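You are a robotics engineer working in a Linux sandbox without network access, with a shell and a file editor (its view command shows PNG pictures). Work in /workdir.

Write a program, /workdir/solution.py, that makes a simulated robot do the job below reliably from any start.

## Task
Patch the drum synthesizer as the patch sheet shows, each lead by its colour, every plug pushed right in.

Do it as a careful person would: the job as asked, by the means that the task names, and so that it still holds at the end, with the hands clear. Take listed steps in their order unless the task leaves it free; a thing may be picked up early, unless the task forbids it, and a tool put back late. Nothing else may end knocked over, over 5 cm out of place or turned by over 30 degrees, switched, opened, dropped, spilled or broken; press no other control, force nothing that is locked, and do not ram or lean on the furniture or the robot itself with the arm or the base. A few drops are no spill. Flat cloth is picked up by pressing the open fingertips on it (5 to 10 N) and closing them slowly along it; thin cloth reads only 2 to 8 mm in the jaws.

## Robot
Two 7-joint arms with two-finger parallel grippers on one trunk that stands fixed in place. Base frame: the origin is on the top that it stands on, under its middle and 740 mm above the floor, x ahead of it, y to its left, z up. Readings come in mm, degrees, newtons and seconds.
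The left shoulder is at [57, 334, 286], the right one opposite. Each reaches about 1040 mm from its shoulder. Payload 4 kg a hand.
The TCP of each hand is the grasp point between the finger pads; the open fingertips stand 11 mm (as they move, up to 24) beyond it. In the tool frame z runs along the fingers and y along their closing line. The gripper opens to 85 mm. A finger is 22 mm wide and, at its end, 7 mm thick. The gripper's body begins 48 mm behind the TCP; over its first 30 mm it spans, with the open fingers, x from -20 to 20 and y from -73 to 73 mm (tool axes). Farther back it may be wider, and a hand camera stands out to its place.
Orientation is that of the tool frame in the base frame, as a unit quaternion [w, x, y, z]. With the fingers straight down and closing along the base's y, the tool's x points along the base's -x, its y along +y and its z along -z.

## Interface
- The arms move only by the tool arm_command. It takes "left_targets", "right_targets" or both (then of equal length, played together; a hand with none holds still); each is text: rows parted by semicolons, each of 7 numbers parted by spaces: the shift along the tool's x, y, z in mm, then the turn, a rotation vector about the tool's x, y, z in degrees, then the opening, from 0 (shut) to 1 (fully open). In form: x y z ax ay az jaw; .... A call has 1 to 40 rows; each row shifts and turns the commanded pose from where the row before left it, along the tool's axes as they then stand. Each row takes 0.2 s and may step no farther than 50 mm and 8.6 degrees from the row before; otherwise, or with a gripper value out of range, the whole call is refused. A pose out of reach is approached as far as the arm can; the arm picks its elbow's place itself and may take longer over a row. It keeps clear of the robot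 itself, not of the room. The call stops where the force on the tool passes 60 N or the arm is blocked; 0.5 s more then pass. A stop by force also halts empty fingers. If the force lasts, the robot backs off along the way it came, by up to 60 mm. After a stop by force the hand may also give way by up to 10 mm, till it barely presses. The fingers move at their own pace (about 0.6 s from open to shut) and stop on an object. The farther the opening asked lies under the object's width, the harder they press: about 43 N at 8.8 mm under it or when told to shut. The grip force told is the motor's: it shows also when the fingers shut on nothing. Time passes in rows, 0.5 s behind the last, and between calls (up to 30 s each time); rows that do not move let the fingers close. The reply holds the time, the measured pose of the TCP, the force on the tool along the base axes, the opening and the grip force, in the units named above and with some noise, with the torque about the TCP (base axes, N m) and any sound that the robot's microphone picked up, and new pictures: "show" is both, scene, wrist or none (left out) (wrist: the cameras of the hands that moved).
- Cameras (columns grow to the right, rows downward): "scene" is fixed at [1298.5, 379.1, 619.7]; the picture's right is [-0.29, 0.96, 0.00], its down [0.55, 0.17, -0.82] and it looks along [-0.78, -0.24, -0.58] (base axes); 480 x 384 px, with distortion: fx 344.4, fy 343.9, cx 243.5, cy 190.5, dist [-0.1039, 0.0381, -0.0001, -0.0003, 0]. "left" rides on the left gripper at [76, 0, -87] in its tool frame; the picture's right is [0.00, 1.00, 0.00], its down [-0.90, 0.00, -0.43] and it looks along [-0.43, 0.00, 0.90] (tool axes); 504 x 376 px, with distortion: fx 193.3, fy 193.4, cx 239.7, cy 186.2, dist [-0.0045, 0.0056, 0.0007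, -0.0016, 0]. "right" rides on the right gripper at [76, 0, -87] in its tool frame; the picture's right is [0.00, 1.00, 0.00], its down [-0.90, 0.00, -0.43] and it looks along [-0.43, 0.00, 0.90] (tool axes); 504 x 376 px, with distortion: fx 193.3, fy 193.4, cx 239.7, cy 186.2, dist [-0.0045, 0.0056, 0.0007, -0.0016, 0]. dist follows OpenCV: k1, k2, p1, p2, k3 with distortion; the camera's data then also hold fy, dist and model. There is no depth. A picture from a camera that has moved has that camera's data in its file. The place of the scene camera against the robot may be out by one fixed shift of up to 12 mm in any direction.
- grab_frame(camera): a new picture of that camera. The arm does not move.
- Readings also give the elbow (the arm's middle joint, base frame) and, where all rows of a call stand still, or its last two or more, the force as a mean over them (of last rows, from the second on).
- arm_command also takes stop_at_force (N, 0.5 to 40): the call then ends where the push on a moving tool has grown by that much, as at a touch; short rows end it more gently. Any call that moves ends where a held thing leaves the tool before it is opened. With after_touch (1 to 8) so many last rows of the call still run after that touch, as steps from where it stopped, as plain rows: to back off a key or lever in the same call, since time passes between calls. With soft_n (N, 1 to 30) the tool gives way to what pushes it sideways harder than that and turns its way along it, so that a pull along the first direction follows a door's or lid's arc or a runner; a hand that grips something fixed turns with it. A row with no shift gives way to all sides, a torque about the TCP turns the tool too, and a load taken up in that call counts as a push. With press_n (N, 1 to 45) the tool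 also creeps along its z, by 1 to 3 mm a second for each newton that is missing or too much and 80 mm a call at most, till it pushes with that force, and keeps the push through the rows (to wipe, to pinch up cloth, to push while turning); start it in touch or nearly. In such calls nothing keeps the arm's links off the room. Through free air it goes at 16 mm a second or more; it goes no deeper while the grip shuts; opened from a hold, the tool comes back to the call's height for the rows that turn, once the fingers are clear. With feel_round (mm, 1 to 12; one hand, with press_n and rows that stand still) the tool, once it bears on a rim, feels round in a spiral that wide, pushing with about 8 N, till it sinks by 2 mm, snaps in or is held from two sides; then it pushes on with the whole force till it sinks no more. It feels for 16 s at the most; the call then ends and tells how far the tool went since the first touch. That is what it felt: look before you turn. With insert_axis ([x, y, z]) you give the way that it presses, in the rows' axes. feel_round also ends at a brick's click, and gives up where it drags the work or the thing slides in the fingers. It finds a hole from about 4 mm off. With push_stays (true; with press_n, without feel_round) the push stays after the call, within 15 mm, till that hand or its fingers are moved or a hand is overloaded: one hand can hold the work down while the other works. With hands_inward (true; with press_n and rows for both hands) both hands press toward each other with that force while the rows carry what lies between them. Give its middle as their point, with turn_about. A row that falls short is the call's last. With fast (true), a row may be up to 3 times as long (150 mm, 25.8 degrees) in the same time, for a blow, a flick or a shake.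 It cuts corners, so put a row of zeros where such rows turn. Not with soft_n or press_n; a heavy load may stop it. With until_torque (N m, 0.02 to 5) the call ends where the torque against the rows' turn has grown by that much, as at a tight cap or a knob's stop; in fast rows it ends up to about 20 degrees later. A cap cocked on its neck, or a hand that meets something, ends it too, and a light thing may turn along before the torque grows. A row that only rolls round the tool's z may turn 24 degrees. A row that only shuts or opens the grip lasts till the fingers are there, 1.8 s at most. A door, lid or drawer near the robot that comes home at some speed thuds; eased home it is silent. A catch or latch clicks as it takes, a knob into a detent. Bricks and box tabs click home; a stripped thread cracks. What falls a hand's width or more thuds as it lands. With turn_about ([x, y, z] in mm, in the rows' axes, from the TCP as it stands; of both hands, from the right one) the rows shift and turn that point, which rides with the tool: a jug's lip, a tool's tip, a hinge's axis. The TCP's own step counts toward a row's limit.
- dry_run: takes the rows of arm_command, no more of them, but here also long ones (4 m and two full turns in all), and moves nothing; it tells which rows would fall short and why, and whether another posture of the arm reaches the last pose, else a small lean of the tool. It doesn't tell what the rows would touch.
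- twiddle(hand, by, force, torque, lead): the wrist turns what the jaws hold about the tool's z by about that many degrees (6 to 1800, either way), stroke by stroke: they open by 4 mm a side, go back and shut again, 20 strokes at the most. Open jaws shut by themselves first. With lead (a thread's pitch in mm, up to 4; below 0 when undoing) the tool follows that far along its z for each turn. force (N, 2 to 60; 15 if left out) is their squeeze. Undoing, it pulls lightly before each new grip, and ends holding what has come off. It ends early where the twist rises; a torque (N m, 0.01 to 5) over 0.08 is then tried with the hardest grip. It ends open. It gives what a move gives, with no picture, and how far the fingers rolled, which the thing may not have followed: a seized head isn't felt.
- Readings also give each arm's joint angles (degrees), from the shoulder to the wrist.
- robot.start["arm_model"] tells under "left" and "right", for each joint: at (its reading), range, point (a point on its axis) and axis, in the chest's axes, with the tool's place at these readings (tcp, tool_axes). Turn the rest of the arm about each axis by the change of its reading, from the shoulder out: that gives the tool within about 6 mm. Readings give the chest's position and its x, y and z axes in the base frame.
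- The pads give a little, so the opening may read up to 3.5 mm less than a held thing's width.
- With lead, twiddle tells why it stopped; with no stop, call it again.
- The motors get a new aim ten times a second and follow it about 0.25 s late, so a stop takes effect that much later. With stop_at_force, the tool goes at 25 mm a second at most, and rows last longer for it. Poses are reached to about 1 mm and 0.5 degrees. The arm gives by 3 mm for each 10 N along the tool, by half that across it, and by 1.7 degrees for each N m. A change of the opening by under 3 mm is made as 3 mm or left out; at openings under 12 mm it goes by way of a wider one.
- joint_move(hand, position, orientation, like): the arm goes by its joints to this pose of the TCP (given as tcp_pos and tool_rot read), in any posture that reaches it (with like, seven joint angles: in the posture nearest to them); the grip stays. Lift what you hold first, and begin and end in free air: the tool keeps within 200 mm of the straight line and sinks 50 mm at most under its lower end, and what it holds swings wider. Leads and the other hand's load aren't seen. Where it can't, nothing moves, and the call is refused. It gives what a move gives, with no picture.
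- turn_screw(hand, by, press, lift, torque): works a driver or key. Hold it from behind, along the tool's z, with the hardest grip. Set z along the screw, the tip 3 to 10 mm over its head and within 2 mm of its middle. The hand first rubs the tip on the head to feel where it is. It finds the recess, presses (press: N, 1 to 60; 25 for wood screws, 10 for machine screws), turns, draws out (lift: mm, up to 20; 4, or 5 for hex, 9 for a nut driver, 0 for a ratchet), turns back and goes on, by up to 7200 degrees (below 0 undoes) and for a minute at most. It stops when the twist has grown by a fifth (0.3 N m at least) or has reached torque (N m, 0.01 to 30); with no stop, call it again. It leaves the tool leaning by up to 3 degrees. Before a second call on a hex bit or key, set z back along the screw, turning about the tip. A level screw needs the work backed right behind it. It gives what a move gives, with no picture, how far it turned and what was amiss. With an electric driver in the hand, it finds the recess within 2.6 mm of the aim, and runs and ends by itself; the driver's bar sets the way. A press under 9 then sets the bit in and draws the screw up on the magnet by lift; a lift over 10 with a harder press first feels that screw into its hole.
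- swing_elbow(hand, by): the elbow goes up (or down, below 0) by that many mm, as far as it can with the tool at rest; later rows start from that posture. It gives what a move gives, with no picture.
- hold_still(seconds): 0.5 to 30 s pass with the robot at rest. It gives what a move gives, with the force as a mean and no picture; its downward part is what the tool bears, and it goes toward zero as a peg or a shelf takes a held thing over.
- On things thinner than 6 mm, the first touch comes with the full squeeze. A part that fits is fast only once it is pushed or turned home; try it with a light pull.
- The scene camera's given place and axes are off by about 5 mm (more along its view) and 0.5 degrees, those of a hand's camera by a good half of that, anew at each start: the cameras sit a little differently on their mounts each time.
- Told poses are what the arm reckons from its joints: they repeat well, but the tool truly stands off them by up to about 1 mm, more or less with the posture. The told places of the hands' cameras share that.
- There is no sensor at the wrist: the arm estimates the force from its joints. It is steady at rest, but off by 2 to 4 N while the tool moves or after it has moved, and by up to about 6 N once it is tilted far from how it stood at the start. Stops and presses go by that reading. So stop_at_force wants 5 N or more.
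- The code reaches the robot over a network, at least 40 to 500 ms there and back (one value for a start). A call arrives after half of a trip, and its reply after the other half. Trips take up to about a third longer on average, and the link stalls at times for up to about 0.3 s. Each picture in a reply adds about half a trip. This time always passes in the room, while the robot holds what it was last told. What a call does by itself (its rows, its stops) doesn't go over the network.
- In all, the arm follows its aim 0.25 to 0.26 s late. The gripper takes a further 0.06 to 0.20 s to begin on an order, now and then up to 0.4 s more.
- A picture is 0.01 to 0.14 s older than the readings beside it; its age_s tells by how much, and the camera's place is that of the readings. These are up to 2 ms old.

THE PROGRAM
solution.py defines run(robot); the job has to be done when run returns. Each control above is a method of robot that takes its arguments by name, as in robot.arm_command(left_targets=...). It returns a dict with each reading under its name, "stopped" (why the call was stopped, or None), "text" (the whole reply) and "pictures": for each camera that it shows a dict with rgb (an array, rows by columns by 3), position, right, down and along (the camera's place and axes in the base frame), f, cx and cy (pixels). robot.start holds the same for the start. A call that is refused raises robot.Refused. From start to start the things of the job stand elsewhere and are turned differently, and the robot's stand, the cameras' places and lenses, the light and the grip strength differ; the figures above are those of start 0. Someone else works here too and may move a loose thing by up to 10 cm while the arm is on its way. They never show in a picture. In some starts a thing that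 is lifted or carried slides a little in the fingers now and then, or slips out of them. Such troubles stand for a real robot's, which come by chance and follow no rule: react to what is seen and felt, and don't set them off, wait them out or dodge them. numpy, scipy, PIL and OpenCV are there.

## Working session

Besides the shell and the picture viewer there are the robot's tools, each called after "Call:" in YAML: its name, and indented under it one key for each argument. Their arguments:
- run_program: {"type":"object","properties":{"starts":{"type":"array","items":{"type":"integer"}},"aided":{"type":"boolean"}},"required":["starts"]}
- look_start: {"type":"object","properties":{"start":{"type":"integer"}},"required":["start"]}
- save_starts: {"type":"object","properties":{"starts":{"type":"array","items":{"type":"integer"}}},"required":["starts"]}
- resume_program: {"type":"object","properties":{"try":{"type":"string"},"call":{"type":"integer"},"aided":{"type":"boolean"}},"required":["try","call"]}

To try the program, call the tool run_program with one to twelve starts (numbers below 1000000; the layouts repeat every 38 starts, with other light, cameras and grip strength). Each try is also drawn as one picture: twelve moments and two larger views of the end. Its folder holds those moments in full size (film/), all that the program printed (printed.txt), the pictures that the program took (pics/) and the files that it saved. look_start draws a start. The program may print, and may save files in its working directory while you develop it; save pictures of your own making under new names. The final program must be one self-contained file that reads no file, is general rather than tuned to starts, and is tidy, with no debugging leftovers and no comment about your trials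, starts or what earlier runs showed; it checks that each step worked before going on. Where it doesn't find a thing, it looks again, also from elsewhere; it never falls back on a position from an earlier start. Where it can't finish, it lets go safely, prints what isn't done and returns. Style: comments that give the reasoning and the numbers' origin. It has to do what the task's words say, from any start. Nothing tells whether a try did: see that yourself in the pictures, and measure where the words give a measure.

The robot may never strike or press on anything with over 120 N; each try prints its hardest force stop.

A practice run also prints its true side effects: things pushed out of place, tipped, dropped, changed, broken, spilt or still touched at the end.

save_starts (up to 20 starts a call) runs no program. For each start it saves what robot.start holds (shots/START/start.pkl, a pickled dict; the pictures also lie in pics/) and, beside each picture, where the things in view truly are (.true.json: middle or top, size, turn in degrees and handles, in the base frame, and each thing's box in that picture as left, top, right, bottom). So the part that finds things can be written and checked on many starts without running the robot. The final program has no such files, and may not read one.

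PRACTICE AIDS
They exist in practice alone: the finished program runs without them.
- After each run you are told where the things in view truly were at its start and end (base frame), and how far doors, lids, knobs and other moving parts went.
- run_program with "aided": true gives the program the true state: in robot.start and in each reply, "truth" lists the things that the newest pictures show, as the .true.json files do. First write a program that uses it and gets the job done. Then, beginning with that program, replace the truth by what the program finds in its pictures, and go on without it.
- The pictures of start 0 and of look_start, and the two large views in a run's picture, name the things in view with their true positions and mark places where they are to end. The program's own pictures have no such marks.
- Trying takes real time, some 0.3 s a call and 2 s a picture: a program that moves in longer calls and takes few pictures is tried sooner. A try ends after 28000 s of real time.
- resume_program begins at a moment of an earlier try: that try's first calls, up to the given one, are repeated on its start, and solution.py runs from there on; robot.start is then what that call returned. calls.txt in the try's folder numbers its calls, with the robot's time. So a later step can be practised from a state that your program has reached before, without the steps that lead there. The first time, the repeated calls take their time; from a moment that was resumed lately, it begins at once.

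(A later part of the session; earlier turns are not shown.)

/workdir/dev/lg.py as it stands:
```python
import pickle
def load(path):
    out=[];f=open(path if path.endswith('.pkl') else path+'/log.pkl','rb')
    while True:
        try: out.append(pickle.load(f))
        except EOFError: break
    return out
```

```bash
cd /workdir; sed -n 330,866p src/60_job.py
```

```text
        room = self.room
        for grasp in grasps:
            grasp = grasp.deepest(plug, room.ground)
            pose = grasp.pose(plug)
            hover = pose.moved(UP * 60)
            if (grasp.bite >= least_bite and min(self.ease(pose), self.ease(hover)) > -1.5 * nudge
                    and room.clear(trace([hover, pose], 10)[::-1], grasp.opening, plug, nudge)
                    and room.clear([hover], LOOK_OPENING, plug)):
                yield grasp

    def yaws_for(self, held, jack, source):
        """The turns of the hand in which it can enter a plug, best first.

        The hand has to lean toward the robot to reach, but its last joint ends
        short of straight toward it. With a lead's second plug it stays on the side
        that this comes from, or it would be wound into the cord. With the first it
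        takes the left, to which it turns least from the way that leads are laid out:
        the longer turn would draw the cord, and the other plug, behind the case.
        """
        place = self.panel.jack(jack)
        side = source - place if self.room.anchors(self.colour_of(jack)) else -self.panel.right
        outward, ranked = self.hand.outward(place), []
        for sign, swing in itertools.product((-1, 1), range(80, 160, 15)):
            pose = upright(held, place - UP * (DETENT + 5), outward + sign * swing)
            if self.room.clear([pose], RELEASE_OPENING, nudge=RADIUS):
                turning = abs(sign * swing - wrap(yaw_of(side) - outward))
                ranked.append((abs(swing - 120) + 0.4 * turning - 3 * self.room.cord_clearance(pose), pose.yaw))
        return [yaw for _, yaw in sorted(ranked)]

    def direct_grasps(self, plug, jack, nudge):
        """The grasps from which a plug can go into its jack, best first."""
        grasps = [Grasp(lean, skew) for lean in (63, 58, 53, 48, 44) for skew in (0, 10, -10, 20, -20, 28, -28)]
        grasps.sort(key=lambda grasp: abs(grasp.skew) - 1.5 * grasp.lean)
        return (grasp for grasp in self.fitting(grasps, plug, 5.5, nudge)
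                if self.yaws_for(grasp.held(), jack, plug.middle))

    def staging_grasps(self, plug, handle, nudge):
        """The grasps that will do to lay a plug elsewhere."""
        if handle == 'ends':
            kind, leans, skews = EndGrasp, (15, 0, -15), (0, 4, -4, 8, -8)
        else:
            kind, leans, skews = Grasp, (0, 20, 40) if handle == 'barrel' else (0, 20), (0, 15, -15, 28, -28)
        grasps = [kind(lean, skew, flipped, handle) for lean in leans for flipped in (False, True) for skew in skews]
        grasps.sort(key=lambda grasp: abs(grasp.skew) + abs(grasp.lean - 20) / 4)
        return self.fitting(grasps, plug, 2.5, nudge)

    def tries_at(self, place, way=None):
        return sum(np.linalg.norm(place - where) < 20 for where, how in self.tried if way in (None, how))

    def plan(self, plugs, jack):
        """Chooses a plug, whether it goes straight to the jack, a grasp, and the way there.

        A plug that lies badly is laid elsewhere first, by whichever part of it
        is free. What has been tried at one place comes last there.
        """
        ways = [('direct', 0), ('direct', 2.5)]
        ways += [(handle, nudge) for nudge in (0, 3, 7) for handle in ('barrel', 'relief', 'pin')]
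        ways += [('ends', 0), ('ends', 7)]
        choices = [(plug, way, nudge) for way, nudge in ways for plug in plugs]
        self.hand.opening = LOOK_OPENING
        for plug, way, nudge in sorted(choices, key=lambda choice: self.tries_at(choice[0].middle, choice[1])):
            direct = way == 'direct'
            grasps = self.direct_grasps(plug, jack, nudge) if direct else self.staging_grasps(plug, way, nudge)
            grasps = deque(itertools.islice(grasps, 10))
            grasps.rotate(-3 * self.tries_at(plug.middle, way))
            for grasp in grasps:
                pose = grasp.pose(plug)
                path = self.empty_route(pose.moved(UP * 60))
                # A few degrees are kept in hand for what the last look may change.
                if path and self.hand.reaches(*path, *[pose._replace(yaw=pose.yaw + swing) for swing in (-6, 6)]):
                    self.tried.append((plug.middle, way))
                    note('  plan', way, nudge, grasp)
                    return plug, direct, grasp, path
        self.tried += [(plug.middle, 'none') for plug in plugs] * 2
        raise Trouble('no plug can be taken')

    def take(self, colour, plug, grasp, path):
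        """Goes over a plug, looks again in case it was moved, and takes it up; gives the bite."""
        hand, room = self.hand, self.room
        self.traverse(path)
        seen, evidence = fit_plug([hand.picture()], colour, plug, level_frame(plug), (3, 3, 0.1, 5, 0.1))
        note('take', colour, self.panel.local(seen.middle), seen.axis * 100, seen.middle - plug.middle, evidence.sum(1))
        if not convincing(evidence[0], 0.8):
            raise Trouble('the plug is no longer where it was')
        room.lying[colour] = [seen if other is plug else other for other in room.lying[colour]]
        grasp = grasp.deepest(seen, room.ground)
        pose = grasp.pose(seen)
        if room.gap(pose.to_base(hand_points(round(grasp.opening))), seen, 2 * RADIUS) < -3:
            raise Trouble('there is no room for the hand')
        hand.opening = grasp.opening
        self.move(pose.moved(UP * 45), pose.moved(UP * 24), step=20)
        hand.feel(pose, step=5)
        grasp = grasp._replace(bite=grasp.bite - (hand.p - pose.p)[2])
        if grasp.bite < 1:
            raise Trouble('the hand did not get down')
        hand.set_fingers(0)
        note('  grip', hand.width, hand.reading('finger_force'), grasp.bite, hand.p - pose.p, hand.force)
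        self.holding = colour, grasp
        room.lying[colour] = [other for other in room.lying[colour] if other is not seen]
        self.check_grip()
        self.move(hand.pose.moved(UP * 70), step=25)
        self.check_grip()
        return grasp.bite

    def gripping(self):
        """Beside a thin part the fingers may have caught the barrel's end or the cord, which will do."""
        thickness = HANDLES[self.holding[1].handle][1]
        least = thickness - 2.5 if thickness >= 2 * RADIUS else 2.5
        return least < self.hand.width < max(thickness, 2 * RADIUS) + 2.5

    def check_grip(self):
        if not self.gripping():
            self.whereabouts[self.holding[0]] = self.hand.p
            self.let_go()
            raise Trouble('the plug is not in the fingers')

    def let_go(self):
        self.hand.set_fingers(max(self.hand.width + 6, RELEASE_OPENING))
        self.holding = None

    def slacken(self, path):
        """Goes back a little along a path on which the held lead has caught."""
        self.check_grip()
        self.hand.feel(self.hand.pose.moved(unit((path[0].p - self.hand.p) * (1, 1, 0) + UP) * 30))

    def free_spots(self, colour):
        """Places to lay a plug of a lead, best near the hand and where it came from, and not yet tried.
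        Beside the lead's other plug it would close a loop, which the next pull could draw into a knot."""
        room, anchors, spots = self.room, self.room.anchors(colour), []
        for u, v in itertools.product((-150, -175, -200, -230, -260, 310, 340, 375), range(-60, 160, 30)):
            place = self.panel.place(u, v)
            # A seated lead draws its plug back and turns it, unless it points away already.
            axis = unit((place - anchors[0]) * (1, 1, 0)) if anchors else self.panel.front
            spot = Plug(np.r_[place[:2], room.ground(place) + RADIUS], axis)
            if (all(np.linalg.norm(spot.tail - anchor) < CORD - 70 for anchor in anchors)
                    and room.gap(np.linspace(spot.tip, spot.tail, 8)) > 20):
                spots.append(spot)
        near = np.array([self.hand.p, self.whereabouts[colour]])
        return sorted(spots, key=lambda spot: np.linalg.norm((spot.middle - near)[:, :2], axis=1).mean()
                      + 150 * self.tries_at(spot.middle)
                      + 150 * any(plug.distance(spot.middle) < 80 for plug in room.lying[colour]))

    def lay_down(self):
        """Lays the held plug where it can be taken the right way, even if it slides back a little."""
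        (colour, grasp), hand = self.holding, self.hand
        spots, snagged = self.free_spots(colour), []
        for (spare, lean), spot in itertools.product(((25, 53), (10, 48), (0, 44), (0, 0)), spots):
            if len(snagged) == 3 or any(np.linalg.norm(spot.middle - place) < 80 for place in snagged):
                continue
            recoiled = spot._replace(middle=spot.middle - spare * spot.axis)
            level = next(self.fitting([grasp._replace(skew=0)], spot, 0), None)
            if not (level and any(self.fitting([Grasp(lean)], recoiled, 0))):
                continue
            pose = level.pose(spot)
            crossing = self.room.ground(np.linspace(hand.p, pose.p, 20)).max() == PANEL_Z
            height = max(hand.p[2], (CARRY_Z if crossing else 90) + 60 * len(snagged))
            # A plug that has turned in the fingers may stand out below them by most of its length.
            if path := self.route(pose.moved(UP * 55), height):
                note('  lay', self.panel.local(spot.middle), wrap(yaw_of(spot.axis) - self.front), spare)
                try:
                    self.traverse(path)
                except Snag:
                    snagged.append(spot.middle)
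                    self.slacken(path)
                    continue
                hand.feel(pose, step=5)
                self.let_go()
                self.whereabouts[colour] = spot.middle
                return self.move(hand.pose.moved(UP * 60), step=20)
        # Where no place will do, it is lowered on the spot, so that it does not fall.
        way = trace([hand.pose, hand.pose.at_height(0)], 5)
        if way := list(itertools.takewhile(lambda pose: self.room.clear([pose], RELEASE_OPENING), way)):
            hand.feel(way[-1], step=5)
        self.whereabouts[colour] = hand.p
        self.let_go()
        raise Trouble('there is no free place to lay the plug')

    # ----- plugging in -----

    def carry(self, jack, held, yaws):
        """Brings the held plug upright over its jack; gives the turn of the hand."""
        hand, place = self.hand, self.panel.jack(jack)
        anchors, snags = self.room.anchors(self.holding[0]), 0
        for yaw in yaws:
            goal = hand.unwound(upright(held, place + UP * HOVER, yaw))
            # Passing the lead's seated plug on the wrong side would wind the cord round the hand.
            ways = [[]]
            for anchor, sign in itertools.product(anchors, (1, -1)):
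                aside = anchor + unit(np.cross(UP, goal.p - hand.p)) * sign * 70
                ways.append([Pose(aside, *np.mean([hand.pose[1:], goal[1:]], 0))])
            ways.sort(key=lambda via: sum(winding([hand.pose, *via, goal], anchor) > 200 for anchor in anchors))
            for height in (CARRY_Z, CARRY_Z + 60, CARRY_Z + 120):
                path = self.route(goal, height, ways[0])
                if snags > 4 or not (path and hand.reaches(*path, upright(held, place - UP * 40, yaw))):
                    break
                note('  carry', jack, yaw - hand.outward(place), height, len(ways[0]), [round(winding([hand.pose, *path], a)) for a in anchors])
                try:
                    self.move(*path, step=30)
                    return yaw
                except Snag:
                    snags += 1
                    self.slacken(path)
        raise Trouble('there is no way to the jack')

    def aim(self, jack, held, yaw):
        """Sees the jack and the held plug from two heights; gives the plug in the tool frame,
        and whether the panel was found.

        Both are seen by the same camera, so that its errors cancel.
        """
        hand, (colour, grasp) = self.hand, self.holding
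        views, found = [], False
        for height in (HOVER, HOVER / 2):
            if views:
                self.move(upright(held, self.panel.jack(jack) + UP * height, yaw), step=15)
            self.check_grip()
            view = hand.picture()
            found |= self.follow_panel(view, jack)
            views.append(view.in_tool(hand.p, hand.R))
        held = fit_held(views, colour, grasp.held())
        note('  held', colour, held.middle - grasp.held().middle, held.tip - grasp.held().tip, upright(held, UP, 0).pitch - grasp.lean + 90)
        entered = upright(held, self.panel.jack(jack) - UP * DETENT, yaw)
        gap = self.room.gap(entered.to_base(hand_points(2 * RADIUS)), nudge=2 * RADIUS)
        if gap < -2 or not hand.reaches(entered):
            raise Trouble('the plug has turned too far in the fingers')
        return held, found

    def sweep(self, pose):
        """Pushes cords off a jack with the pin, from a pose that has its tip just over the panel there.

        The pin first crosses the jack away from the camera, so that a cord which springs
        back lies on the side toward which the first combing goes. Then it circles the jack.
        """
        start = pose.moved(heading(pose.yaw) * RADIUS)
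        circle = [pose.moved(heading(pose.yaw + angle) * 15) for angle in range(180, 541, 30)]
        self.move(start.moved(UP * 12), step=15)
        self.hand.feel(start, *circle, step=8, patience=1)
        self.hand.feel(pose, step=5)

    def enter(self, jack, held, yaw, shift):
        """Feels the pin into the jack; gives how deep it went, or None if it missed."""
        hand, place = self.hand, self.panel.jack(jack)
        pose = upright(held, place + UP * 2.5 + heading(yaw) * shift, yaw)
        self.sweep(pose)
        self.check_grip()
        for push in (ENTRY_PUSH, 1.5 * ENTRY_PUSH):
            why = hand.call([STILL] * 2, press_n=push, feel_round=4, insert_axis=(-UP @ hand.R).tolist())
            depth, sank = (place - held.in_base(hand.p, hand.R).tip)[2], 'sank' in (why or '')
            note('  entry', jack, pose.pitch, held.in_base(hand.p, hand.R).tip - place, turn_between(pose.R, hand.R), hand.force, hand.width, hand.heard, (why or '')[30:70])
            # A pin in the jack stops at the spring or snaps past it. Where the plug folds up in
            # the fingers instead, the hand sinks farther, and in silence.
            deepest = PIN + 4 if 'snap' in hand.heard else DETENT + 8 if sank else 0
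            if not self.gripping() or DETENT - 3 < depth < deepest:
                return min(depth, PIN)
            if not (sank and 6 < depth < DETENT):
                break
        if not hand.feel(pose.moved(UP * HOVER), step=8):
            return DETENT
        if depth > DETENT + 8:
            raise Trouble('the plug has folded up in the fingers')
        return None

    def insert(self, jack):
        colour, grasp = self.holding
        held, source = grasp.held(), self.hand.p
        yaws = self.yaws_for(held, jack, source)
        # The camera is least sure of the pin's place along its own line of sight.
        for attempt, shift in enumerate((0, 0, 0, 2.5, -2.5)):
            yaw = self.carry(jack, held, yaws)
            with contextlib.suppress(Snag):
                held, found = self.aim(jack, held, yaw)
                # Where cords hide the jacks from two sides, the panel is taken to stand as before.
                if (found or attempt) and (depth := self.enter(jack, held, yaw, shift)) is not None:
                    self.let_go()
                    self.room.seated[jack], self.entry_yaws[jack] = colour, yaw
                    return self.push_home(jack, yaw, PIN - depth)
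            yaws = sorted(self.yaws_for(held, jack, source), key=lambda other: abs(other - yaw) < 20)
        raise Trouble('the pin does not find the jack')

    # ----- pushing home -----

    def astride(self, jack, yaw, top, travel=0.0):
        """The poses with a fingertip on each side of a jack, as a function of their height over
        the panel and their shift along yaw. The hand leans only as much as the arm needs to
        reach up to the top and along the travel."""
        def over(pitch, height, shift=0.0):
            # Leaning fingertips meet a plug's shoulder 4.6 mm from its middle.
            height += 4.6 * abs(np.tan(np.radians(pitch)))
            place = self.panel.jack(jack) + UP * height + heading(yaw) * shift
            return Pose.placing((0, 0, fingertip(PRESS_OPENING)), place, yaw, pitch)

        def merit(pitch):
            return min(-12, *[self.ease(over(pitch, top, shift)) for shift in (-travel, travel)]), -abs(pitch)

        return functools.partial(over, max(range(-20, 21, 2), key=merit))

    def height(self, over):
        """How high the fingertips are over the panel; over gives the poses astride a jack."""
        return self.hand.p[2] - over(0).p[2]

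    def bear(self, force):
        """Changes the downward push to this force, and eases any that acts sideways."""
        hand = self.hand
        shift = (hand.force - UP * force) * GIVE
        hand.call([np.r_[shift @ hand.R / 3, 0, 0, 0]] * 3 + [STILL] * 2)

    def touch(self, over, proud, wait=0):
        """Sets the fingertips on the shoulder of a plug that is about so proud, after
        leaving it alone for some seconds; gives how proud it is."""
        hand = self.hand
        for spare in (5, 10, 16):
            hand.set_fingers(RELEASE_OPENING)
            hand.feel(over(BARREL + max(proud, 0) + spare))
            hand.wait(wait if spare == 5 else 0)
            hand.set_fingers(PRESS_OPENING)
            # Fingers that stay wider apart have met the barrel or a cord.
            if hand.width < PRESS_OPENING + 2:
                hand.feel(over(BARREL - 7), step=2.5, patience=0)
                break
        note('  touch', self.height(over) - BARREL, spare, wait, hand.width, hand.force)
        return self.height(over) - BARREL

    def press(self, over):
        """Presses on the shoulder that the fingertips rest on; tells whether they did rest on one."""
        hand = self.hand
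        if hand.width >= PRESS_OPENING + 2:
            return False
        # Shut on the relief, the fingertips cannot be wedged off the narrow shoulder.
        hand.set_fingers(0)
        if hand.width < 2 * RELIEF_RADIUS - 3:
            note('  no relief', hand.width)
            return False
        hand.call([STILL] * 7, press_n=HOME_PUSH, insert_axis=(-UP @ hand.R).tolist())
        note('  press', self.height(over) - BARREL, hand.width, (hand.p - over(0).p)[:2], hand.force, hand.heard)
        for _ in range(3):
            if self.height(over) > BARREL + 2.5 * PROUD:
                self.bear(HARDEST_PUSH)
                note('  boost', self.height(over) - BARREL, hand.width, hand.force, hand.heard, hand.readings['stopped'])
        self.bear(3)
        return True

    def comb(self, over, sign):
        """Sweeps the fingers along the panel past a plug, to push out a cord that lies under it."""
        hand, landings = self.hand, []
        hand.feel(over(BARREL + 10))
        # Fingers that come down on a cord would pass over the next one, so they try elsewhere.
        for start in (20, 13, 32, 42):
            hand.feel(over(self.height(over), -sign * start))
            hand.feel(over(-3, -sign * start), step=5)
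            landings.append((max(self.height(over), 0), start))
            if landings[-1][0] < 2:
                break
            hand.feel(over(landings[-1][0] + 8, -sign * start))
        level, start = min(landings)
        if level < 12:
            # On the panel the fingertips are eased off; a cord that they stand on they drag along.
            level += 1.5 if level < 2 else 0
            hand.feel(over(self.height(over), -sign * start), over(level, -sign * start), step=5)
            hand.feel(over(min(level, 4), sign * 14), step=3)
        note('  comb', sign, level, start, hand.force, landings)
        hand.feel(over(self.height(over)), over(BARREL + 10))

    def push_home(self, jack, yaw, proud):
        """Presses an entered plug right in, combing in one direction after another if it stays proud.

        A cord that the hand or the pin has pushed aside leans on the pin, and the barrel
        takes it down. So such a cord mostly lies ahead of the hand, and seldom behind it.
        """
        hand, misses = self.hand, 0
        inward = np.sign(wrap(hand.outward(self.panel.jack(jack)) - yaw))
        # Plugs that are right in feel alike to 0.5 mm, though all may be a millimetre off.
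        usual = np.median(list(self.home.values()) or 0.5)
        rounds = (0, 0), (0, -1), (90, -1), (90, 1), (0, 1), (45, -1), (45, 1), (135, 1), (135, -1)
        for count, (swing, sign) in enumerate(rounds):
            tolerance, travel = min(0.9 + 0.15 * count, 1.8), 42 * abs(sign)
            over = self.astride(jack, yaw + inward * swing, BARREL + 12, travel)
            if not hand.reaches(over(BARREL + 12), over(0, -travel), over(0, travel)):
                continue
            if sign and not misses and proud < 3 * PROUD:
                self.comb(over, sign)
            proud = self.touch(over, proud)
            # A cord under the barrel is pressed flat, but lifts it again: mostly within seconds.
            if proud > -5 and self.press(over):
                proud = self.touch(over, self.height(over) - BARREL, wait=12)
                if 0.4 < proud - usual < tolerance:
                    proud = self.touch(over, proud, wait=60)
            hand.set_fingers(RELEASE_OPENING)
            misses, proud = (misses + 1, 0) if proud <= -5 else (0, min(proud, PIN - DETENT))
            if not misses and proud - usual < tolerance:
                self.home[jack] = proud
            if jack in self.home or misses == 2:
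                break
        hand.feel(self.astride(jack, yaw, BARREL + 15)(BARREL + 15))
        self.withdraw()
        # Either the plug has come out, or the synthesizer has shifted.
        if misses:
            self.inspect(jack)

    def unseat(self, jack):
        self.whereabouts[self.room.seated.pop(jack)] = self.panel.middle
        self.home.pop(jack, None)

    def push_again(self, jack):
        """Returns to a plug from above, turned as when it was entered if that can be."""
        self.hand.opening = RELEASE_OPENING
        for yaw in self.entry_yaws[jack] + np.array([0, 180, 45, -45, 90, -90]):
            if path := self.empty_route(self.astride(jack, yaw, BARREL + 70)(BARREL + 70)):
                self.traverse(path)
                return self.push_home(jack, yaw, 2 * PROUD)
        raise Trouble('there is no way to the plug')

    def inspect(self, missed=None):
        """Sees from several sides how high the plugs stand, for a cord may since have lifted one,
        and whether there is one in the jack where the fingers missed it."""
        room, views, rises = self.room, [], np.arange(-1, 9.1, 0.5)
        self.hand.wait(60)
        for bearing in self.panel.yaw + np.array([210, 170, 70, 30]):
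            # From here the plugs are seen about 45 degrees from above, and the hand is beside the loops.
            place = self.panel.middle + heading(bearing) * 190 + UP * 185
            with contextlib.suppress(Trouble):
                if view := self.look_from(*[(place, bearing + 180 + swing, 48) for swing in (0, -30, 30, -45, 45)]):
                    views.append(view)
        if not any(map(self.follow_panel, views)):
            raise Trouble('the jacks are hidden')
        sightings = [(view, jacks) for view in views if (jacks := spot_jacks(view, self.panel, 4))]
        room.panel = adjust(self.panel, sightings)[0]
        for jack, colour in list(room.seated.items()):
            plugs = Plug(room.standing(jack).middle + np.outer(rises, UP), np.tile(-UP, (len(rises), 1)))
            score = sum(Outlines(view, plug_layers(view, colour), plugs).standing() for view in views)
            note('  inspect', jack, len(views), rises[score.argmax()], score[rises >= PROUD + 1].max() - score[rises < PROUD].max(), score.max(), sum(jack in jacks for _, jacks in sightings))
            # A plug in its jack scores over 0.3 a view. Any one sign that it is gone may deceive.
            signs = [jack in jacks for _, jacks in sightings] + [jack == missed, score.max() < 0.3 * len(views)]
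            if sum(signs) >= 2:
                self.unseat(jack)
            # Cords that cross a plug can make it seem proud by up to 0.06 of the score.
            elif score[rises >= PROUD + 1].max() > score[rises < PROUD].max() + 0.1:
                self.home.pop(jack, None)

    # ----- the whole -----

    def colour_of(self, jack):
        return next(colour for colour, jacks in self.patch.items() if jack in jacks)

    def plug_one(self, colour):
        """Brings one plug of a lead a step nearer to its jack."""
        # The nearer plug goes first, to the nearer jack, so that the other is dragged least. But a hand's
        # width off the board the table may end, and the unbending cord would swing the outer plug over its edge.
        plugs = sorted(self.find(colour), key=lambda plug: np.linalg.norm(plug.middle - self.panel.middle))
        if box_distance(self.room.board.local(plugs[-1].middle), *BOARD) > 125:
            plugs.reverse()
        self.room.lying[colour], self.whereabouts[colour] = plugs, plugs[-1].middle
        jack = min(self.open_jacks(colour), key=lambda jack: np.linalg.norm(self.panel.jack(jack) - plugs[0].middle))
        plug, direct, grasp, path = self.plan(plugs, jack)
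        if self.take(colour, plug, grasp, path) > 4 and direct:
            self.insert(jack)
        else:
            self.lay_down()

    def recover(self):
        """Leaves the hand empty, clear of everything, and the arm in an easy posture."""
        hand = self.hand
        if self.holding:
            try:
                self.check_grip()
                self.lay_down()
            except (Trouble, self.robot.Refused):
                note('  recover', _why())
                self.let_go()
        # A move by the joints strays from the straight way, so it begins as high as can be, and never in a cord.
        with contextlib.suppress(Trouble, self.robot.Refused):
            self.withdraw()
            if hand.reaches(hand.pose.at_height(HIGH_Z)):
                self.move(hand.pose.at_height(HIGH_Z))
        if not hand.stopped_by_force:
            note('  unfold from', hand.p, hand.reading('joint angles'))
            hand.unfold(Pose(self.panel.place(50, 60, HIGH_Z), self.front, 15))
            note('  unfolded', hand.p, hand.reading('joint angles'))

    def attempt(self, step, *arguments):
        """Tells whether a step got through; if not, the hand is made ready for the next."""
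        try:
            if self.hand.contorted:
                self.recover()
            step(*arguments)
            return True
        except (Trouble, self.robot.Refused) as trouble:
            print(f'Setback at {self.hand.readings["time"]:.0f} s: {trouble}.')
            note('TROUBLE', *arguments, _why())
            self.recover()
            return False

    def next_colour(self):
        """A lead that is begun is finished first. Those on the board come before those on the table."""
        def order(colour):
            u = self.panel.local(self.whereabouts.get(colour, self.panel.place(1000, 0)))[0]
            return self.setbacks[colour] // 5, len(self.open_jacks(colour)), u > 0, abs(u)

        todo = [colour for colour in self.patch if self.open_jacks(colour) and self.setbacks[colour] < 10]
        return min(todo, key=order, default=None)

    def prepare(self):
        self.survey()
        self.take_stock()

    def work(self):
        for _ in range(5):
            while colour := self.next_colour():
                before = len(self.room.seated)
                self.attempt(self.plug_one, colour)
                if len(self.room.seated) > before:
                    self.tried.clear()
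                else:
                    self.setbacks[colour] += 1
            seen = self.attempt(self.inspect)
            doubtful = [jack for jack in self.room.seated if jack not in self.home]
            if seen and not doubtful and not self.next_colour():
                break
            for jack in doubtful:
                self.attempt(self.push_again, jack)
        self.recover()

    def shortfalls(self):
        return [f'the {colour} plug in module {jack[0] + 1}, jack {jack[1] + 1} is '
                + ('not right in' if jack in self.room.seated else 'missing')
                for colour, jacks in self.patch.items() for jack in jacks if jack not in self.home]


def run(robot):
    job = Job(robot)
    try:
        job.prepare()
    except (Trouble, robot.Refused) as trouble:
        print(f'Nothing is patched: {trouble}.')
        return
    job.work()
    shortfalls = job.shortfalls()
    print(f'Not done: {"; ".join(shortfalls)}.' if shortfalls else 'Every lead is patched.')
```

```bash
cd /workdir; cat src/30_panel.py; cat src/50_room.py
```

```text
# ---------------------------------------------------------------------------
# The synthesizer and its patch sheet. Both carry the same drawing; its sizes
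# were measured in calibrated pictures. On the drawing u runs to the right and
# v to the front, from the first jack of the first module.
# ---------------------------------------------------------------------------

JACK_PITCH = np.array([56.0, 46.0])
JACKS = list(itertools.product(range(4), range(4)))     # (module, row)
KNOB_V = -47.0
PANEL_Z = 61.0                                          # a 50 mm case on an 11 mm board
BOARD_Z = 11.0
DRAWING_MIDDLE = np.array([84.0, 48.0])
MODULE_COLOURS = np.array([(238, 220, 178), (172, 190, 190), (235, 186, 146), (186, 196, 138)], np.float32)
MOUNT_ERROR = np.array([2.5, 2.5, 4.5, 0.3, 0.3, 0.3])  # as the interface tells them
POSTURE_ERROR = np.repeat([0.6, 0.12], 3)
SHEET_SCALE = 1.08
SHEET_LEAN = 30.0
SHEET_EDGES = ((-48.0, -114.0), (378.0, 191.0))         # an A3 page, in mm from its first jack


def drawing(u, v, frame):
    """The panel's coloured modules, jacks and knobs inside a frame of one colour."""
    module = np.clip(np.round(u / JACK_PITCH[0]), 0, 3)
    row = np.clip(np.round(v / JACK_PITCH[1]), 0, 3)
    du = u - module * JACK_PITCH[0]
    image = MODULE_COLOURS[module.astype(int)]
    image[np.hypot(du, v - row * JACK_PITCH[1]) < 5.5] = 70
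    image[np.hypot(du, v - KNOB_V) < 10.5] = 50
    off = np.maximum(np.abs(u - DRAWING_MIDDLE[0]) - 112, np.abs(v - DRAWING_MIDDLE[1]) - 116)
    image[off > 0] = 50
    image[off > 6] = frame
    return image, (off < 11).astype(np.float32)


def tints(rgb):
    """Log brightness and two log colour ratios: a cast only shifts these."""
    r, g, b = np.moveaxis(np.log(rgb + 12.0), -1, 0)
    return np.stack([(r + g + b) / 6, (r - b) * 2, (g - (r + b) / 2) * 4], -1).astype(np.float32)


def hue(rgb):
    """Two log colour ratios, which shade hardly changes."""
    return tints(np.asarray(rgb, np.float32))[..., 1:] / np.float32((2, 3))


def without_leads(view):
    """A balanced view with only the panel's own pale hues left, for the leads' strong ones would drown them."""
    own = np.vstack([hue(MODULE_COLOURS), (0, 0)])
    pale = np.linalg.norm(hue(view.rgb)[..., None, :] - own, axis=-1).min(-1) < 0.2
    view = copy.copy(view)
    view.seen = view.seen * cv2.erode(np.float32(pale), np.ones((3, 3)))
    return view


def likeness(image, template, mask):
    """Normalised correlation of a masked colour template at every place."""
    n = mask.sum()
    template = (template - np.tensordot(mask, template, 2) / n) * mask[..., None]
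    power = cv2.matchTemplate((image * image).sum(2), mask, cv2.TM_CCORR)
    for channel in cv2.split(image):
        power -= cv2.matchTemplate(channel, mask, cv2.TM_CCORR) ** 2 / n
    match = cv2.matchTemplate(image, template.astype(np.float32), cv2.TM_CCORR)
    return match / np.sqrt(np.maximum(power, n * 0.02) * (template ** 2).sum())


def peak(scores):
    """The highest value and its column and row, to a fraction of a cell."""
    j, i = np.unravel_index(scores.argmax(), scores.shape)
    place = np.array([i, j], float)
    for k, line in enumerate((scores[j, max(i - 1, 0):i + 2], scores[max(j - 1, 0):j + 2, i])):
        if len(line) == 3:
            place[k] += (line[0] - line[2]) / (2 * (line[0] + line[2] - 2 * line[1]) - 1e-9)
    return scores[j, i], place


class Panel:
    """Where the synthesizer stands."""

    def __init__(self, origin, yaw):
        self.origin, self.yaw = np.array(origin, float), yaw
        self.right, self.front = heading(yaw), heading(yaw - 90)

    def place(self, u, v, z=None):
        p = self.origin + u * self.right + v * self.front
        return p if z is None else np.array([p[0], p[1], z])

    def jack(self, jack):
        return self.place(*JACK_PITCH * jack)

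    def grid(self, us, vs):
        return plane_grid(self.origin, self.right, self.front, us, vs)

    def local(self, points):
        """Points as u, v and the height over the table."""
        return (points - self.origin * (1, 1, 0)) @ np.array([self.right, self.front, UP]).T

    @property
    def middle(self):
        return self.place(*DRAWING_MIDDLE)

    @staticmethod
    def around(middle, yaw):
        return Panel(middle - Panel(np.zeros(3), yaw).middle, yaw)

    def moved(self, shift, swing):
        return Panel.around(self.middle + (*shift, 0), self.yaw + swing)


def search_panel(view, middle, reach, yaws, cell):
    """Looks for the panel in a top view of its plane; gives a score and a Panel.

    Glare washes out the modules' colours, so half of the score goes by brightness alone.
    """
    n = int(175 / cell)
    span = np.arange(-int(reach / cell) - n, int(reach / cell) + n + 1) * cell
    grid = plane_grid(np.array([*middle[:2], PANEL_Z]), heading(0), heading(90), span, span)
    image = tints(view.sample(view.rgb, grid))
    seen = view.sample(view.seen, grid) > 0.5
    if not seen.any():
        return 0.0, None
    image[~seen] = image[seen].mean(0)
    offsets = plane_grid(np.zeros(3), heading(0), heading(90), *[np.arange(-n, n + 1) * cell] * 2)
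    best = 0.0, None
    for yaw in yaws:
        right, front = heading(yaw), heading(yaw - 90)
        template, mask = drawing(offsets @ right + DRAWING_MIDDLE[0], offsets @ front + DRAWING_MIDDLE[1], 50)
        template = tints(cv2.GaussianBlur(template, (0, 0), 0.8))
        by_brightness = likeness(2 * image[..., :1], 2 * template[..., :1], mask)
        score, place = peak((likeness(image, template, mask) + by_brightness) / 2)
        if score > best[0]:
            best = score, Panel.around(grid[n, n] + (*place * cell, 0), yaw)
    return best


def spot_jacks(view, panel, reach, jacks=JACKS):
    """The pixels of the empty jacks that lie within reach of where they should."""
    cell, half = 0.5, 10.0
    span = np.arange(-half - reach, half + reach + cell / 2, cell)
    n = int(round(reach / cell))
    offsets = plane_grid(np.zeros(3), heading(0), heading(90), span[n:-n], span[n:-n])
    r = np.linalg.norm(offsets, axis=2)
    sides = [np.float32((r < half) & (offsets @ heading(yaw) < 4)) for yaw in range(0, 360, 45)]
    grey = view.rgb.mean(2)
    found = {}
    for jack in jacks:
        centre = panel.jack(jack)
        grid = plane_grid(centre, panel.right, panel.front, span, span)
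        if view.sample(view.seen, grid[n:-n, n:-n]).min() < 0.5:
            continue
        # A 7 mm hole in a grey 15 mm ring, blurred as the camera's pixels blur it.
        ring = np.select([r < 3.5, r < 7.5], [0.0, 0.55], 1.0).astype(np.float32)
        pixels = view.project([centre, centre + panel.right, centre + panel.front])
        blur = np.clip(0.8 / cell / np.linalg.norm(pixels[1:] - pixels[0], axis=1), 0.7, 6)
        ring = cv2.GaussianBlur(ring, (0, 0), blur[0], sigmaY=blur[1])
        # Where a cord passes beside the jack, that side is left out and the rest must match better.
        for masks, least in (([None], 0.85), (sides, 0.94)):
            scores = [cv2.matchTemplate(view.sample(grey, grid), ring, cv2.TM_CCOEFF_NORMED, mask=mask)
                      for mask in masks]
            score, place = peak(np.nan_to_num(scores, posinf=0, neginf=0).max(0))
            du, dv = place * cell - reach
            if score > least and max(abs(du), abs(dv)) < reach - cell:
                found[jack] = view.project(centre + du * panel.right + dv * panel.front)
                break
    return found


def jack_misses(view, panel, jacks):
    """In units of the 0.25 pixels to which a jack is found."""
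    return (view.project([panel.jack(j) for j in jacks]) - list(jacks.values())).ravel() / 0.25


def adjust(panel, sightings, mount_error=np.zeros(6)):
    """Fits the panel's pose to the jacks seen in views, and with it the camera's
    mount, by as much as that may be off.

    Each view may be off a little by itself, since the arm stands off its told
    pose. Gives the panel, the mount's change and the rms miss in pixels.
    """
    spread = np.r_[10.0, 10.0, 2.0, mount_error, np.tile(POSTURE_ERROR, len(sightings))]

    def unpack(offsets):
        x = offsets * spread
        return panel.moved(x[:2], x[2]), x[3:9], x[9:].reshape(-1, 6)

    def misses(offsets):
        moved, mount, postures = unpack(offsets)
        for (view, _), posture in zip(sightings, postures):
            view.correct(mount + posture)
        return np.concatenate([jack_misses(view, moved, jacks) for view, jacks in sightings] + [offsets])

    best = least_squares(misses, spread * 0, loss='soft_l1').x
    return *unpack(best)[:2], 0.25 * np.sqrt(np.mean(misses(best)[:-len(spread)] ** 2))


def white_balance(views, face):
    """The gains that give the modules on the panel or the sheet their own colours.
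    Glare only adds light, so the darker half of the samples is used."""
    steps = np.arange(4)
    grid = face.grid(np.add.outer(steps * JACK_PITCH[0], (-18, 18)).ravel(), steps * JACK_PITCH[1])
    ratios = np.vstack([(view.sample(view.rgb, grid) / np.repeat(MODULE_COLOURS, 2, 0))
                        [view.sample(view.seen, grid) > 0.5] for view in views])
    if len(ratios) < 8:
        return np.ones(3, np.float32)
    level = ratios.mean(1)
    return (1 / np.median(ratios[level <= np.median(level)], 0)).astype(np.float32)


class Sheet:
    """Where the patch sheet stands: its first jack, its turn and its lean."""

    def __init__(self, origin, yaw, lean):
        self.origin, self.yaw, self.lean = np.array(origin, float), yaw, lean
        self.right = heading(yaw)
        self.down = heading(yaw - 90) * np.sin(np.radians(lean)) - UP * np.cos(np.radians(lean))
        self.normal = np.cross(self.down, self.right)

    def grid(self, us, vs):
        return plane_grid(self.origin, self.right * SHEET_SCALE, self.down * SHEET_SCALE, us, vs)

    @property
    def corners(self):
        return plane_grid(self.origin, self.right, self.down, *zip(*SHEET_EDGES)).reshape(-1, 3)

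    def distance(self, points):
        """From the page, and from the stand that fills the wedge behind it."""
        (left, top), (right, bottom) = SHEET_EDGES
        local = (points - self.origin) @ np.array([self.right, self.down, self.normal]).T
        depth = 5 + np.clip(local[..., 1] - top, 0, None) * np.tan(np.radians(self.lean))
        local[..., 2] = np.where(local[..., 2] < 0, np.minimum(local[..., 2] + depth, 0), local[..., 2])
        return box_distance(local, (left, top, -1), (right, bottom + 20, 1))


def search_sheet(view, panel):
    """Looks for the sheet, which stands on the table behind the synthesizer."""
    cell = 4.0
    us, vs = np.arange(-44, 213, cell), np.arange(-80, 177, cell)
    template, mask = drawing(*np.meshgrid(us, vs), (225, 205, 185))
    template = tints(cv2.GaussianBlur(template, (0, 0), 0.8))
    # The dots, which differ from patch to patch, are left out of the match.
    for jack in JACKS:
        mask[np.hypot(*np.meshgrid(us - jack[0] * JACK_PITCH[0], vs - jack[1] * JACK_PITCH[1])) < 13] = 0
    image = tints(view.rgb)
    best = 0.0, None
    wide, tall = np.arange(-500, 400, cell), np.arange(-120, 217, cell)
    height = SHEET_EDGES[1][1] * np.cos(np.radians(SHEET_LEAN))
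    for swing, v in itertools.product(range(-24, 25, 4), range(-400, -150, 15)):
        sheet = Sheet(panel.place(-200, v, height), panel.yaw + swing, SHEET_LEAN)
        score, place = peak(likeness(view.sample(image, sheet.grid(wide, tall)), template, mask))
        if score > best[0]:
            du, dv = place * cell + (wide[0] - us[0], tall[0] - vs[0])
            best = score, Sheet(sheet.grid([du], [dv])[0, 0], sheet.yaw, sheet.lean)
    if best[1] is None:
        return best

    def unlike(x):
        return -likeness(view.sample(image, Sheet(x[:3], *x[3:]).grid(us, vs)), template, mask)[0, 0]

    x = np.r_[best[1].origin, best[1].yaw, best[1].lean]
    fit = minimize(unlike, x, method='Nelder-Mead', options=dict(
        initial_simplex=np.vstack([x, x + np.diag([6, 6, 6, 3, 3])]), xatol=0.2, fatol=1e-4))
    return -fit.fun, Sheet(fit.x[:3], *fit.x[3:])


# ---------------------------------------------------------------------------
# What the hand has to keep clear of, and the poses that follow from it
# ---------------------------------------------------------------------------

CASE = ((-40.0, -73.0, 0.0), (208.0, 168.0, PANEL_Z))           # u, v, height
BOARD = ((-373.0, -109.0, -20.0), (225.0, 202.0, BOARD_Z))
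KNOBS = ((-12.0, KNOB_V - 12, 0.0), (180.0, KNOB_V + 12, PANEL_Z + 17))
CORD = 390.0                        # its length between the plugs
RELEASE_OPENING = 20.0              # the fingers pass a barrel, a 5 mm cord does not pass between
DEEP_BITE, FLAT_BITE = 9.0, 6.3     # how far the fingers reach past a plug's axis; the ground allows the second


class Room:
    """The synthesizer, the sheet, and the plugs as they were last seen."""

    def __init__(self, panel):
        self.panel = panel
        self.board = panel          # the board stays, should the synthesizer shift on it
        self.sheet = None
        self.seated = {}            # jack: the colour of the plug that stands in it
        self.lying = {}             # colour: plugs

    def standing(self, jack):
        return Plug(self.panel.jack(jack) + UP * BARREL / 2, -UP)

    def anchors(self, colour):
        """Where a lead's cord leaves its seated plugs."""
        return [self.standing(jack).tail for jack in self.seated if self.seated[jack] == colour]

    def block(self, box):
        return np.array([self.panel.place(*corner) for corner in itertools.product(*zip(*box))])

    def ground(self, points):
        over = [box_distance(frame.local(points) * (1, 1, 0), *box) <= 0
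                for frame, box in ((self.panel, CASE), (self.board, BOARD))]
        return np.select(over, [PANEL_Z, BOARD_Z], 0.0)

    def in_sight(self, place, camera):
        ray = np.linspace(place, camera, 60)[1:]
        return (ray[:, 2] > self.ground(ray)).all()

    def gap(self, points, besides=None, nudge=0.0):
        """The least distance from the points to anything but one plug, less a margin
        for how well its place is known. The fingers may all but touch the ground,
        and may push loose plugs aside by the nudge."""
        if (points[:, 2] < self.ground(points) + 0.2).any():
            return -np.inf
        local = self.panel.local(points)
        gaps = [box_distance(local, *KNOBS) - 6, np.linalg.norm(points[:, :2], axis=1) - 90]    # the trunk
        if besides is None or self.ground(besides.middle) < PANEL_Z:
            gaps.append(box_distance(local, *CASE) - 4)
        if self.sheet:
            gaps.append(self.sheet.distance(points) - 25)
        low = points[points[:, 2] < PANEL_Z + 60]
        if len(low):
            gaps += [self.standing(jack).distance(low) - 1 for jack in self.seated]
            gaps += [plug.distance(low) - 1 + nudge for plug in itertools.chain(*self.lying.values())
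                     if besides is None or np.linalg.norm(plug.middle - besides.middle) > 10]
        return min(gap.min() for gap in gaps)

    def clear(self, poses, opening, besides=None, nudge=0.0):
        return all(self.gap(pose.to_base(hand_points(round(opening))), besides, nudge) > 0 for pose in poses)

    def arm_gap(self, shoulder, elbow, wrist):
        """From the sheet to the arm's links, which are about 95 mm thick, less a margin."""
        if self.sheet is None:
            return np.inf
        return min(self.sheet.distance(np.linspace(shoulder, elbow, 20)).min() - 60,
                   self.sheet.distance(np.linspace(elbow, wrist, 12)).min() - 65)

    def cord_clearance(self, pose):
        """From the cords, which leave the seated plugs straight up for some 40 mm."""
        points = pose.to_base(hand_points(round(RELEASE_OPENING)))
        tails = [self.standing(jack).tail for jack in self.seated]
        return min([segment_distance(points, tail, tail + UP * 40).min() for tail in tails] + [15.0])

    def among_loops(self, pose):
        """Whether a finished lead's cord is long enough to pass round a part of the hand."""
        points = pose.to_base(np.vstack(hand_parts(RELEASE_OPENING)))
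        loops = [ends for ends in map(self.anchors, set(self.seated.values())) if len(ends) == 2]
        return any(np.linalg.norm(points[:, None] - ends, axis=2).sum(1).min() < CORD for ends in loops)


# The parts that a plug can be held by: their place along it, and their thickness.
HANDLES = {'barrel': (0.0, 2 * RADIUS), 'relief': (-BARREL / 2 - 13, 2 * RELIEF_RADIUS),
           'pin': (BARREL / 2 + 16, 2 * PIN_RADIUS), 'ends': (0.0, BARREL)}


class Grasp(namedtuple('Grasp', 'lean skew flipped handle bite', defaults=(0, False, 'barrel', DEEP_BITE))):
    """A way to take a plug.

    The hand leans back over the cord, so that it need not lie flat when the
    plug is upright; flipped, it leans over the pin. A skew swings the hand away
    from a wall, and the closing pads then turn the plug into line with them.
    """

    @property
    def opening(self):
        return HANDLES[self.handle][1] + 10 + abs(self.skew) / 5

    def pose(self, plug):
        ahead = (-1 if self.flipped else 1) * plug.axis @ turn(UP * self.skew).T
        up = level_frame(Plug(plug.middle, ahead))[2]
        # The finger's upper corner stays 6 mm short of the barrel's front.
        back = min(2 * HALF_FINGER * np.cos(np.radians(self.lean)) - BARREL / 2 + 6, HALF_FINGER)
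        corner = plug.middle + HANDLES[self.handle][0] * plug.axis - back * ahead - self.bite * up
        return Pose.placing((-HALF_FINGER, 0, fingertip(2 * RADIUS)), corner,
                            yaw_of(ahead), self.lean + np.degrees(np.arcsin(ahead[2])))

    def deepest(self, plug, ground):
        """The same grasp with as deep a bite as the ground allows, which keeps the plug from turning."""
        deep = self._replace(bite=DEEP_BITE)
        corners = deep.pose(plug).to_base([(x, y * self.opening, fingertip(2 * RADIUS))
                                           for x in (-HALF_FINGER, HALF_FINGER) for y in (-0.8, 0.8)])
        lack = np.max(ground(corners) + RADIUS - FLAT_BITE - corners[:, 2])
        return deep._replace(bite=DEEP_BITE - max(lack, 0) / level_frame(plug)[2, 2])

    def held(self):
        """The plug in the tool frame, once the fingers have shut."""
        plug = Plug(np.zeros(3), heading(0))
        pose = self._replace(skew=0).pose(plug)
        return plug.in_tool(pose.p, pose.R)


class EndGrasp(Grasp):
    """For a plug so near a wall that no finger fits beside it: the fingertips stand on its
    pin and its relief, and take the barrel by its ends.

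    The skew is here how far the plug lies off the fingers' middle, and the bite counts from its top.
    """

    def pose(self, plug):
        return Pose.placing((self.skew, 0, fingertip(BARREL)), plug.middle + UP * (RADIUS - self.bite),
                            yaw_of(plug.axis) + (-90 if self.flipped else 90), self.lean)

    def deepest(self, plug, ground):
        """The fingertips feel their way down, at most to the axis of a plug that lies on the ground."""
        return self._replace(bite=plug.middle[2] - ground(plug.middle))


def upright(held, tip, yaw):
    """The pose that holds a plug pin down, with its tip at a place."""
    return Pose.placing(held.tip, tip, yaw, np.degrees(np.arctan2(held.axis[2], held.axis[0])) - 90)


def winding(path, anchor):
    """How far a held lead's cord, which starts out behind the hand, ends up wound round it."""
    angles = [yaw_of(anchor - pose.p) - pose.yaw - 180 for pose in trace(path)]
    return abs(np.unwrap([wrap(angles[0]), *angles], period=360)[-1])
```

```bash
cd /workdir; ls shots | wc -l; ls shots | tr '\n' ' '; ls dev; cat b.sh fin.sh; cat /tmp/lim_survey.py; cat dev/off.py | head -40
```

```text
137
0 1 10 11 12 13 14 15 16 17 18 19 2 20 2000 2001 2002 2003 2004 2005 2006 2007 2008 2009 2010 2011 2012 2013 2014 2015 2016 2017 2018 2019 2020 2021 2022 2023 2024 2025 2026 2027 2028 2029 2030 2031 2032 2033 2034 2035 2036 2038 2039 2040 2041 2042 2043 2044 2045 2046 2047 2048 2049 2050 2051 2052 2053 2054 2055 2056 2057 2058 2059 2060 2061 2062 2063 2064 2065 2066 2067 2068 2069 2070 2071 2072 2073 2074 2075 2076 2077 2078 2079 2080 2081 2082 2083 2084 2085 2086 2087 2088 2089 2090 2091 2092 2093 2094 2095 2096 2097 2098 2099 21 22 23 24 25 26 27 28 29 3 30 31 32 33 34 35 36 37 4 5 6 7 8 9 armgap.py
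base0.py
calls.py
down.py
down2.py
e1.py
e2.py
e3.py
e4.py
e5.py
elbow.py
exp.py
f2.py
feas.py
film.py
fp.py
fr.py
geo.py
h2.py
h3.py
h4.py
h5.py
handpic.py
held.py
hp.py
i3.py
ins.py
j1.py
j2.py
j3.py
j4.py
j5.py
j6.py
j7.py
k1.py
lay.py
layouts.pkl
lg.py
lim.py
mkaim.py
mkfind.py
mkheld.py
mkins.py
mkseat.py
mkstate.py
mock.py
n.sh
near.py
off.py
old_arm.py
pics.py
pp.py
rec.py
s1.py
s2.py
scn.py
seat.py
second.py
show.py
sub.py
t_1035.py
t_end.py
t_fp.py
t_fp2.py
t_held.py
t_held2.py
t_hue.py
t_lie.py
t_miss.py
t_perch.py
t_perch2.py
t_perch3.py
t_plug.py
t_scene.py
t_scene2.py
t_scene3.py
t_scene4.py
t_sp.py
t_track.py
tk.py
traps.py
unused.py
why.py
x1.py
#!/bin/bash
# b.sh extra-files...: builds solution.py
cd /workdir; cat src/*.py "$@" > solution.py; python -m py_compile solution.py
#!/bin/bash
# builds the final solution.py: the sources without their notes
cd /workdir; cat src/*.py | grep -v -E '^\s*note\(' > solution.py; python -m py_compile solution.py; grep -n -E 'note\(|_why' solution.py; awk 'length>120{print FILENAME": "FNR": "length}' solution.py
_P={'red': [(0, 0), (1, 0)], 'white': [(0, 1), (2, 3)], 'yellow': [(1, 1), (3, 0)], 'blue': [(1, 2), (2, 0)], 'green': [(2, 1), (3, 1)], 'purple': [(2, 2), (3, 3)]}
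def _work(j):
    open('states.txt','a').write('%d %s %r\n'%(_R[0].n,'survey',_dump(j)))
    print('SURVEY',j.patch==_P or j.patch,{c[0]:len(p) for c,p in j.room.lying.items()},j.hand.gains.round(2).tolist());raise SystemExit
Job.work=_work
"""offline helpers"""
import sys,glob,pickle,json,numpy as np
sys.path.insert(0,'/workdir/dev')
from lg import load
src=''.join(open(f).read() for f in sorted(glob.glob('/workdir/src/*.py')))
open('/tmp/lib_sol.py','w').write(src)
exec(compile(src,'/tmp/lib_sol.py','exec'))
def note(*a): pass
np.set_printoptions(precision=1,suppress=True,linewidth=200)
class Fake:
    class Refused(Exception): pass
    def __init__(s,start): s.start=start
def shot(n): return pickle.load(open(f'/workdir/shots/{n}/start.pkl','rb'))
def states(run): return [(int(l.split(' ',2)[0]),l.split(' ',2)[1],eval(l.split(' ',2)[2])) for l in open(f'/workdir/runs/{run}/states.txt')]
def views_of(run):
    """start, {call: view}, room; calibrated as the run was"""
    L=load('/workdir/runs/'+run);rd=dict(L[0][2]);arms={n:Arm(Fake(L[0][2]),n,rd) for n in ('left','right')};out={}
    d=states(run)[0][2];cal={n:(np.array(g,np.float32),np.array(m)) for n,m,g,o in d['arms']}
    for i,(n,k,r) in enumerate(L):
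        if n=='dry_run' or 'refused' in r: continue
        rd.update(r)
        if n=='grab_frame':
            c=k['camera'];v=View(c,r['pictures'][c],*cal.get(c,()));v.call=i;v.truth=r.get('truth');v.rd=dict(rd)
            if c in arms: v.hide(arms[c].parts()[:-1])
            out[i]=v
    room=Room(Panel(*d['panel']));room.sheet=Sheet(*d['sheet'])
    return L[0][2],out,room
def notes(run): return open(f'/workdir/runs/{run}/notes.txt').read().splitlines()
```

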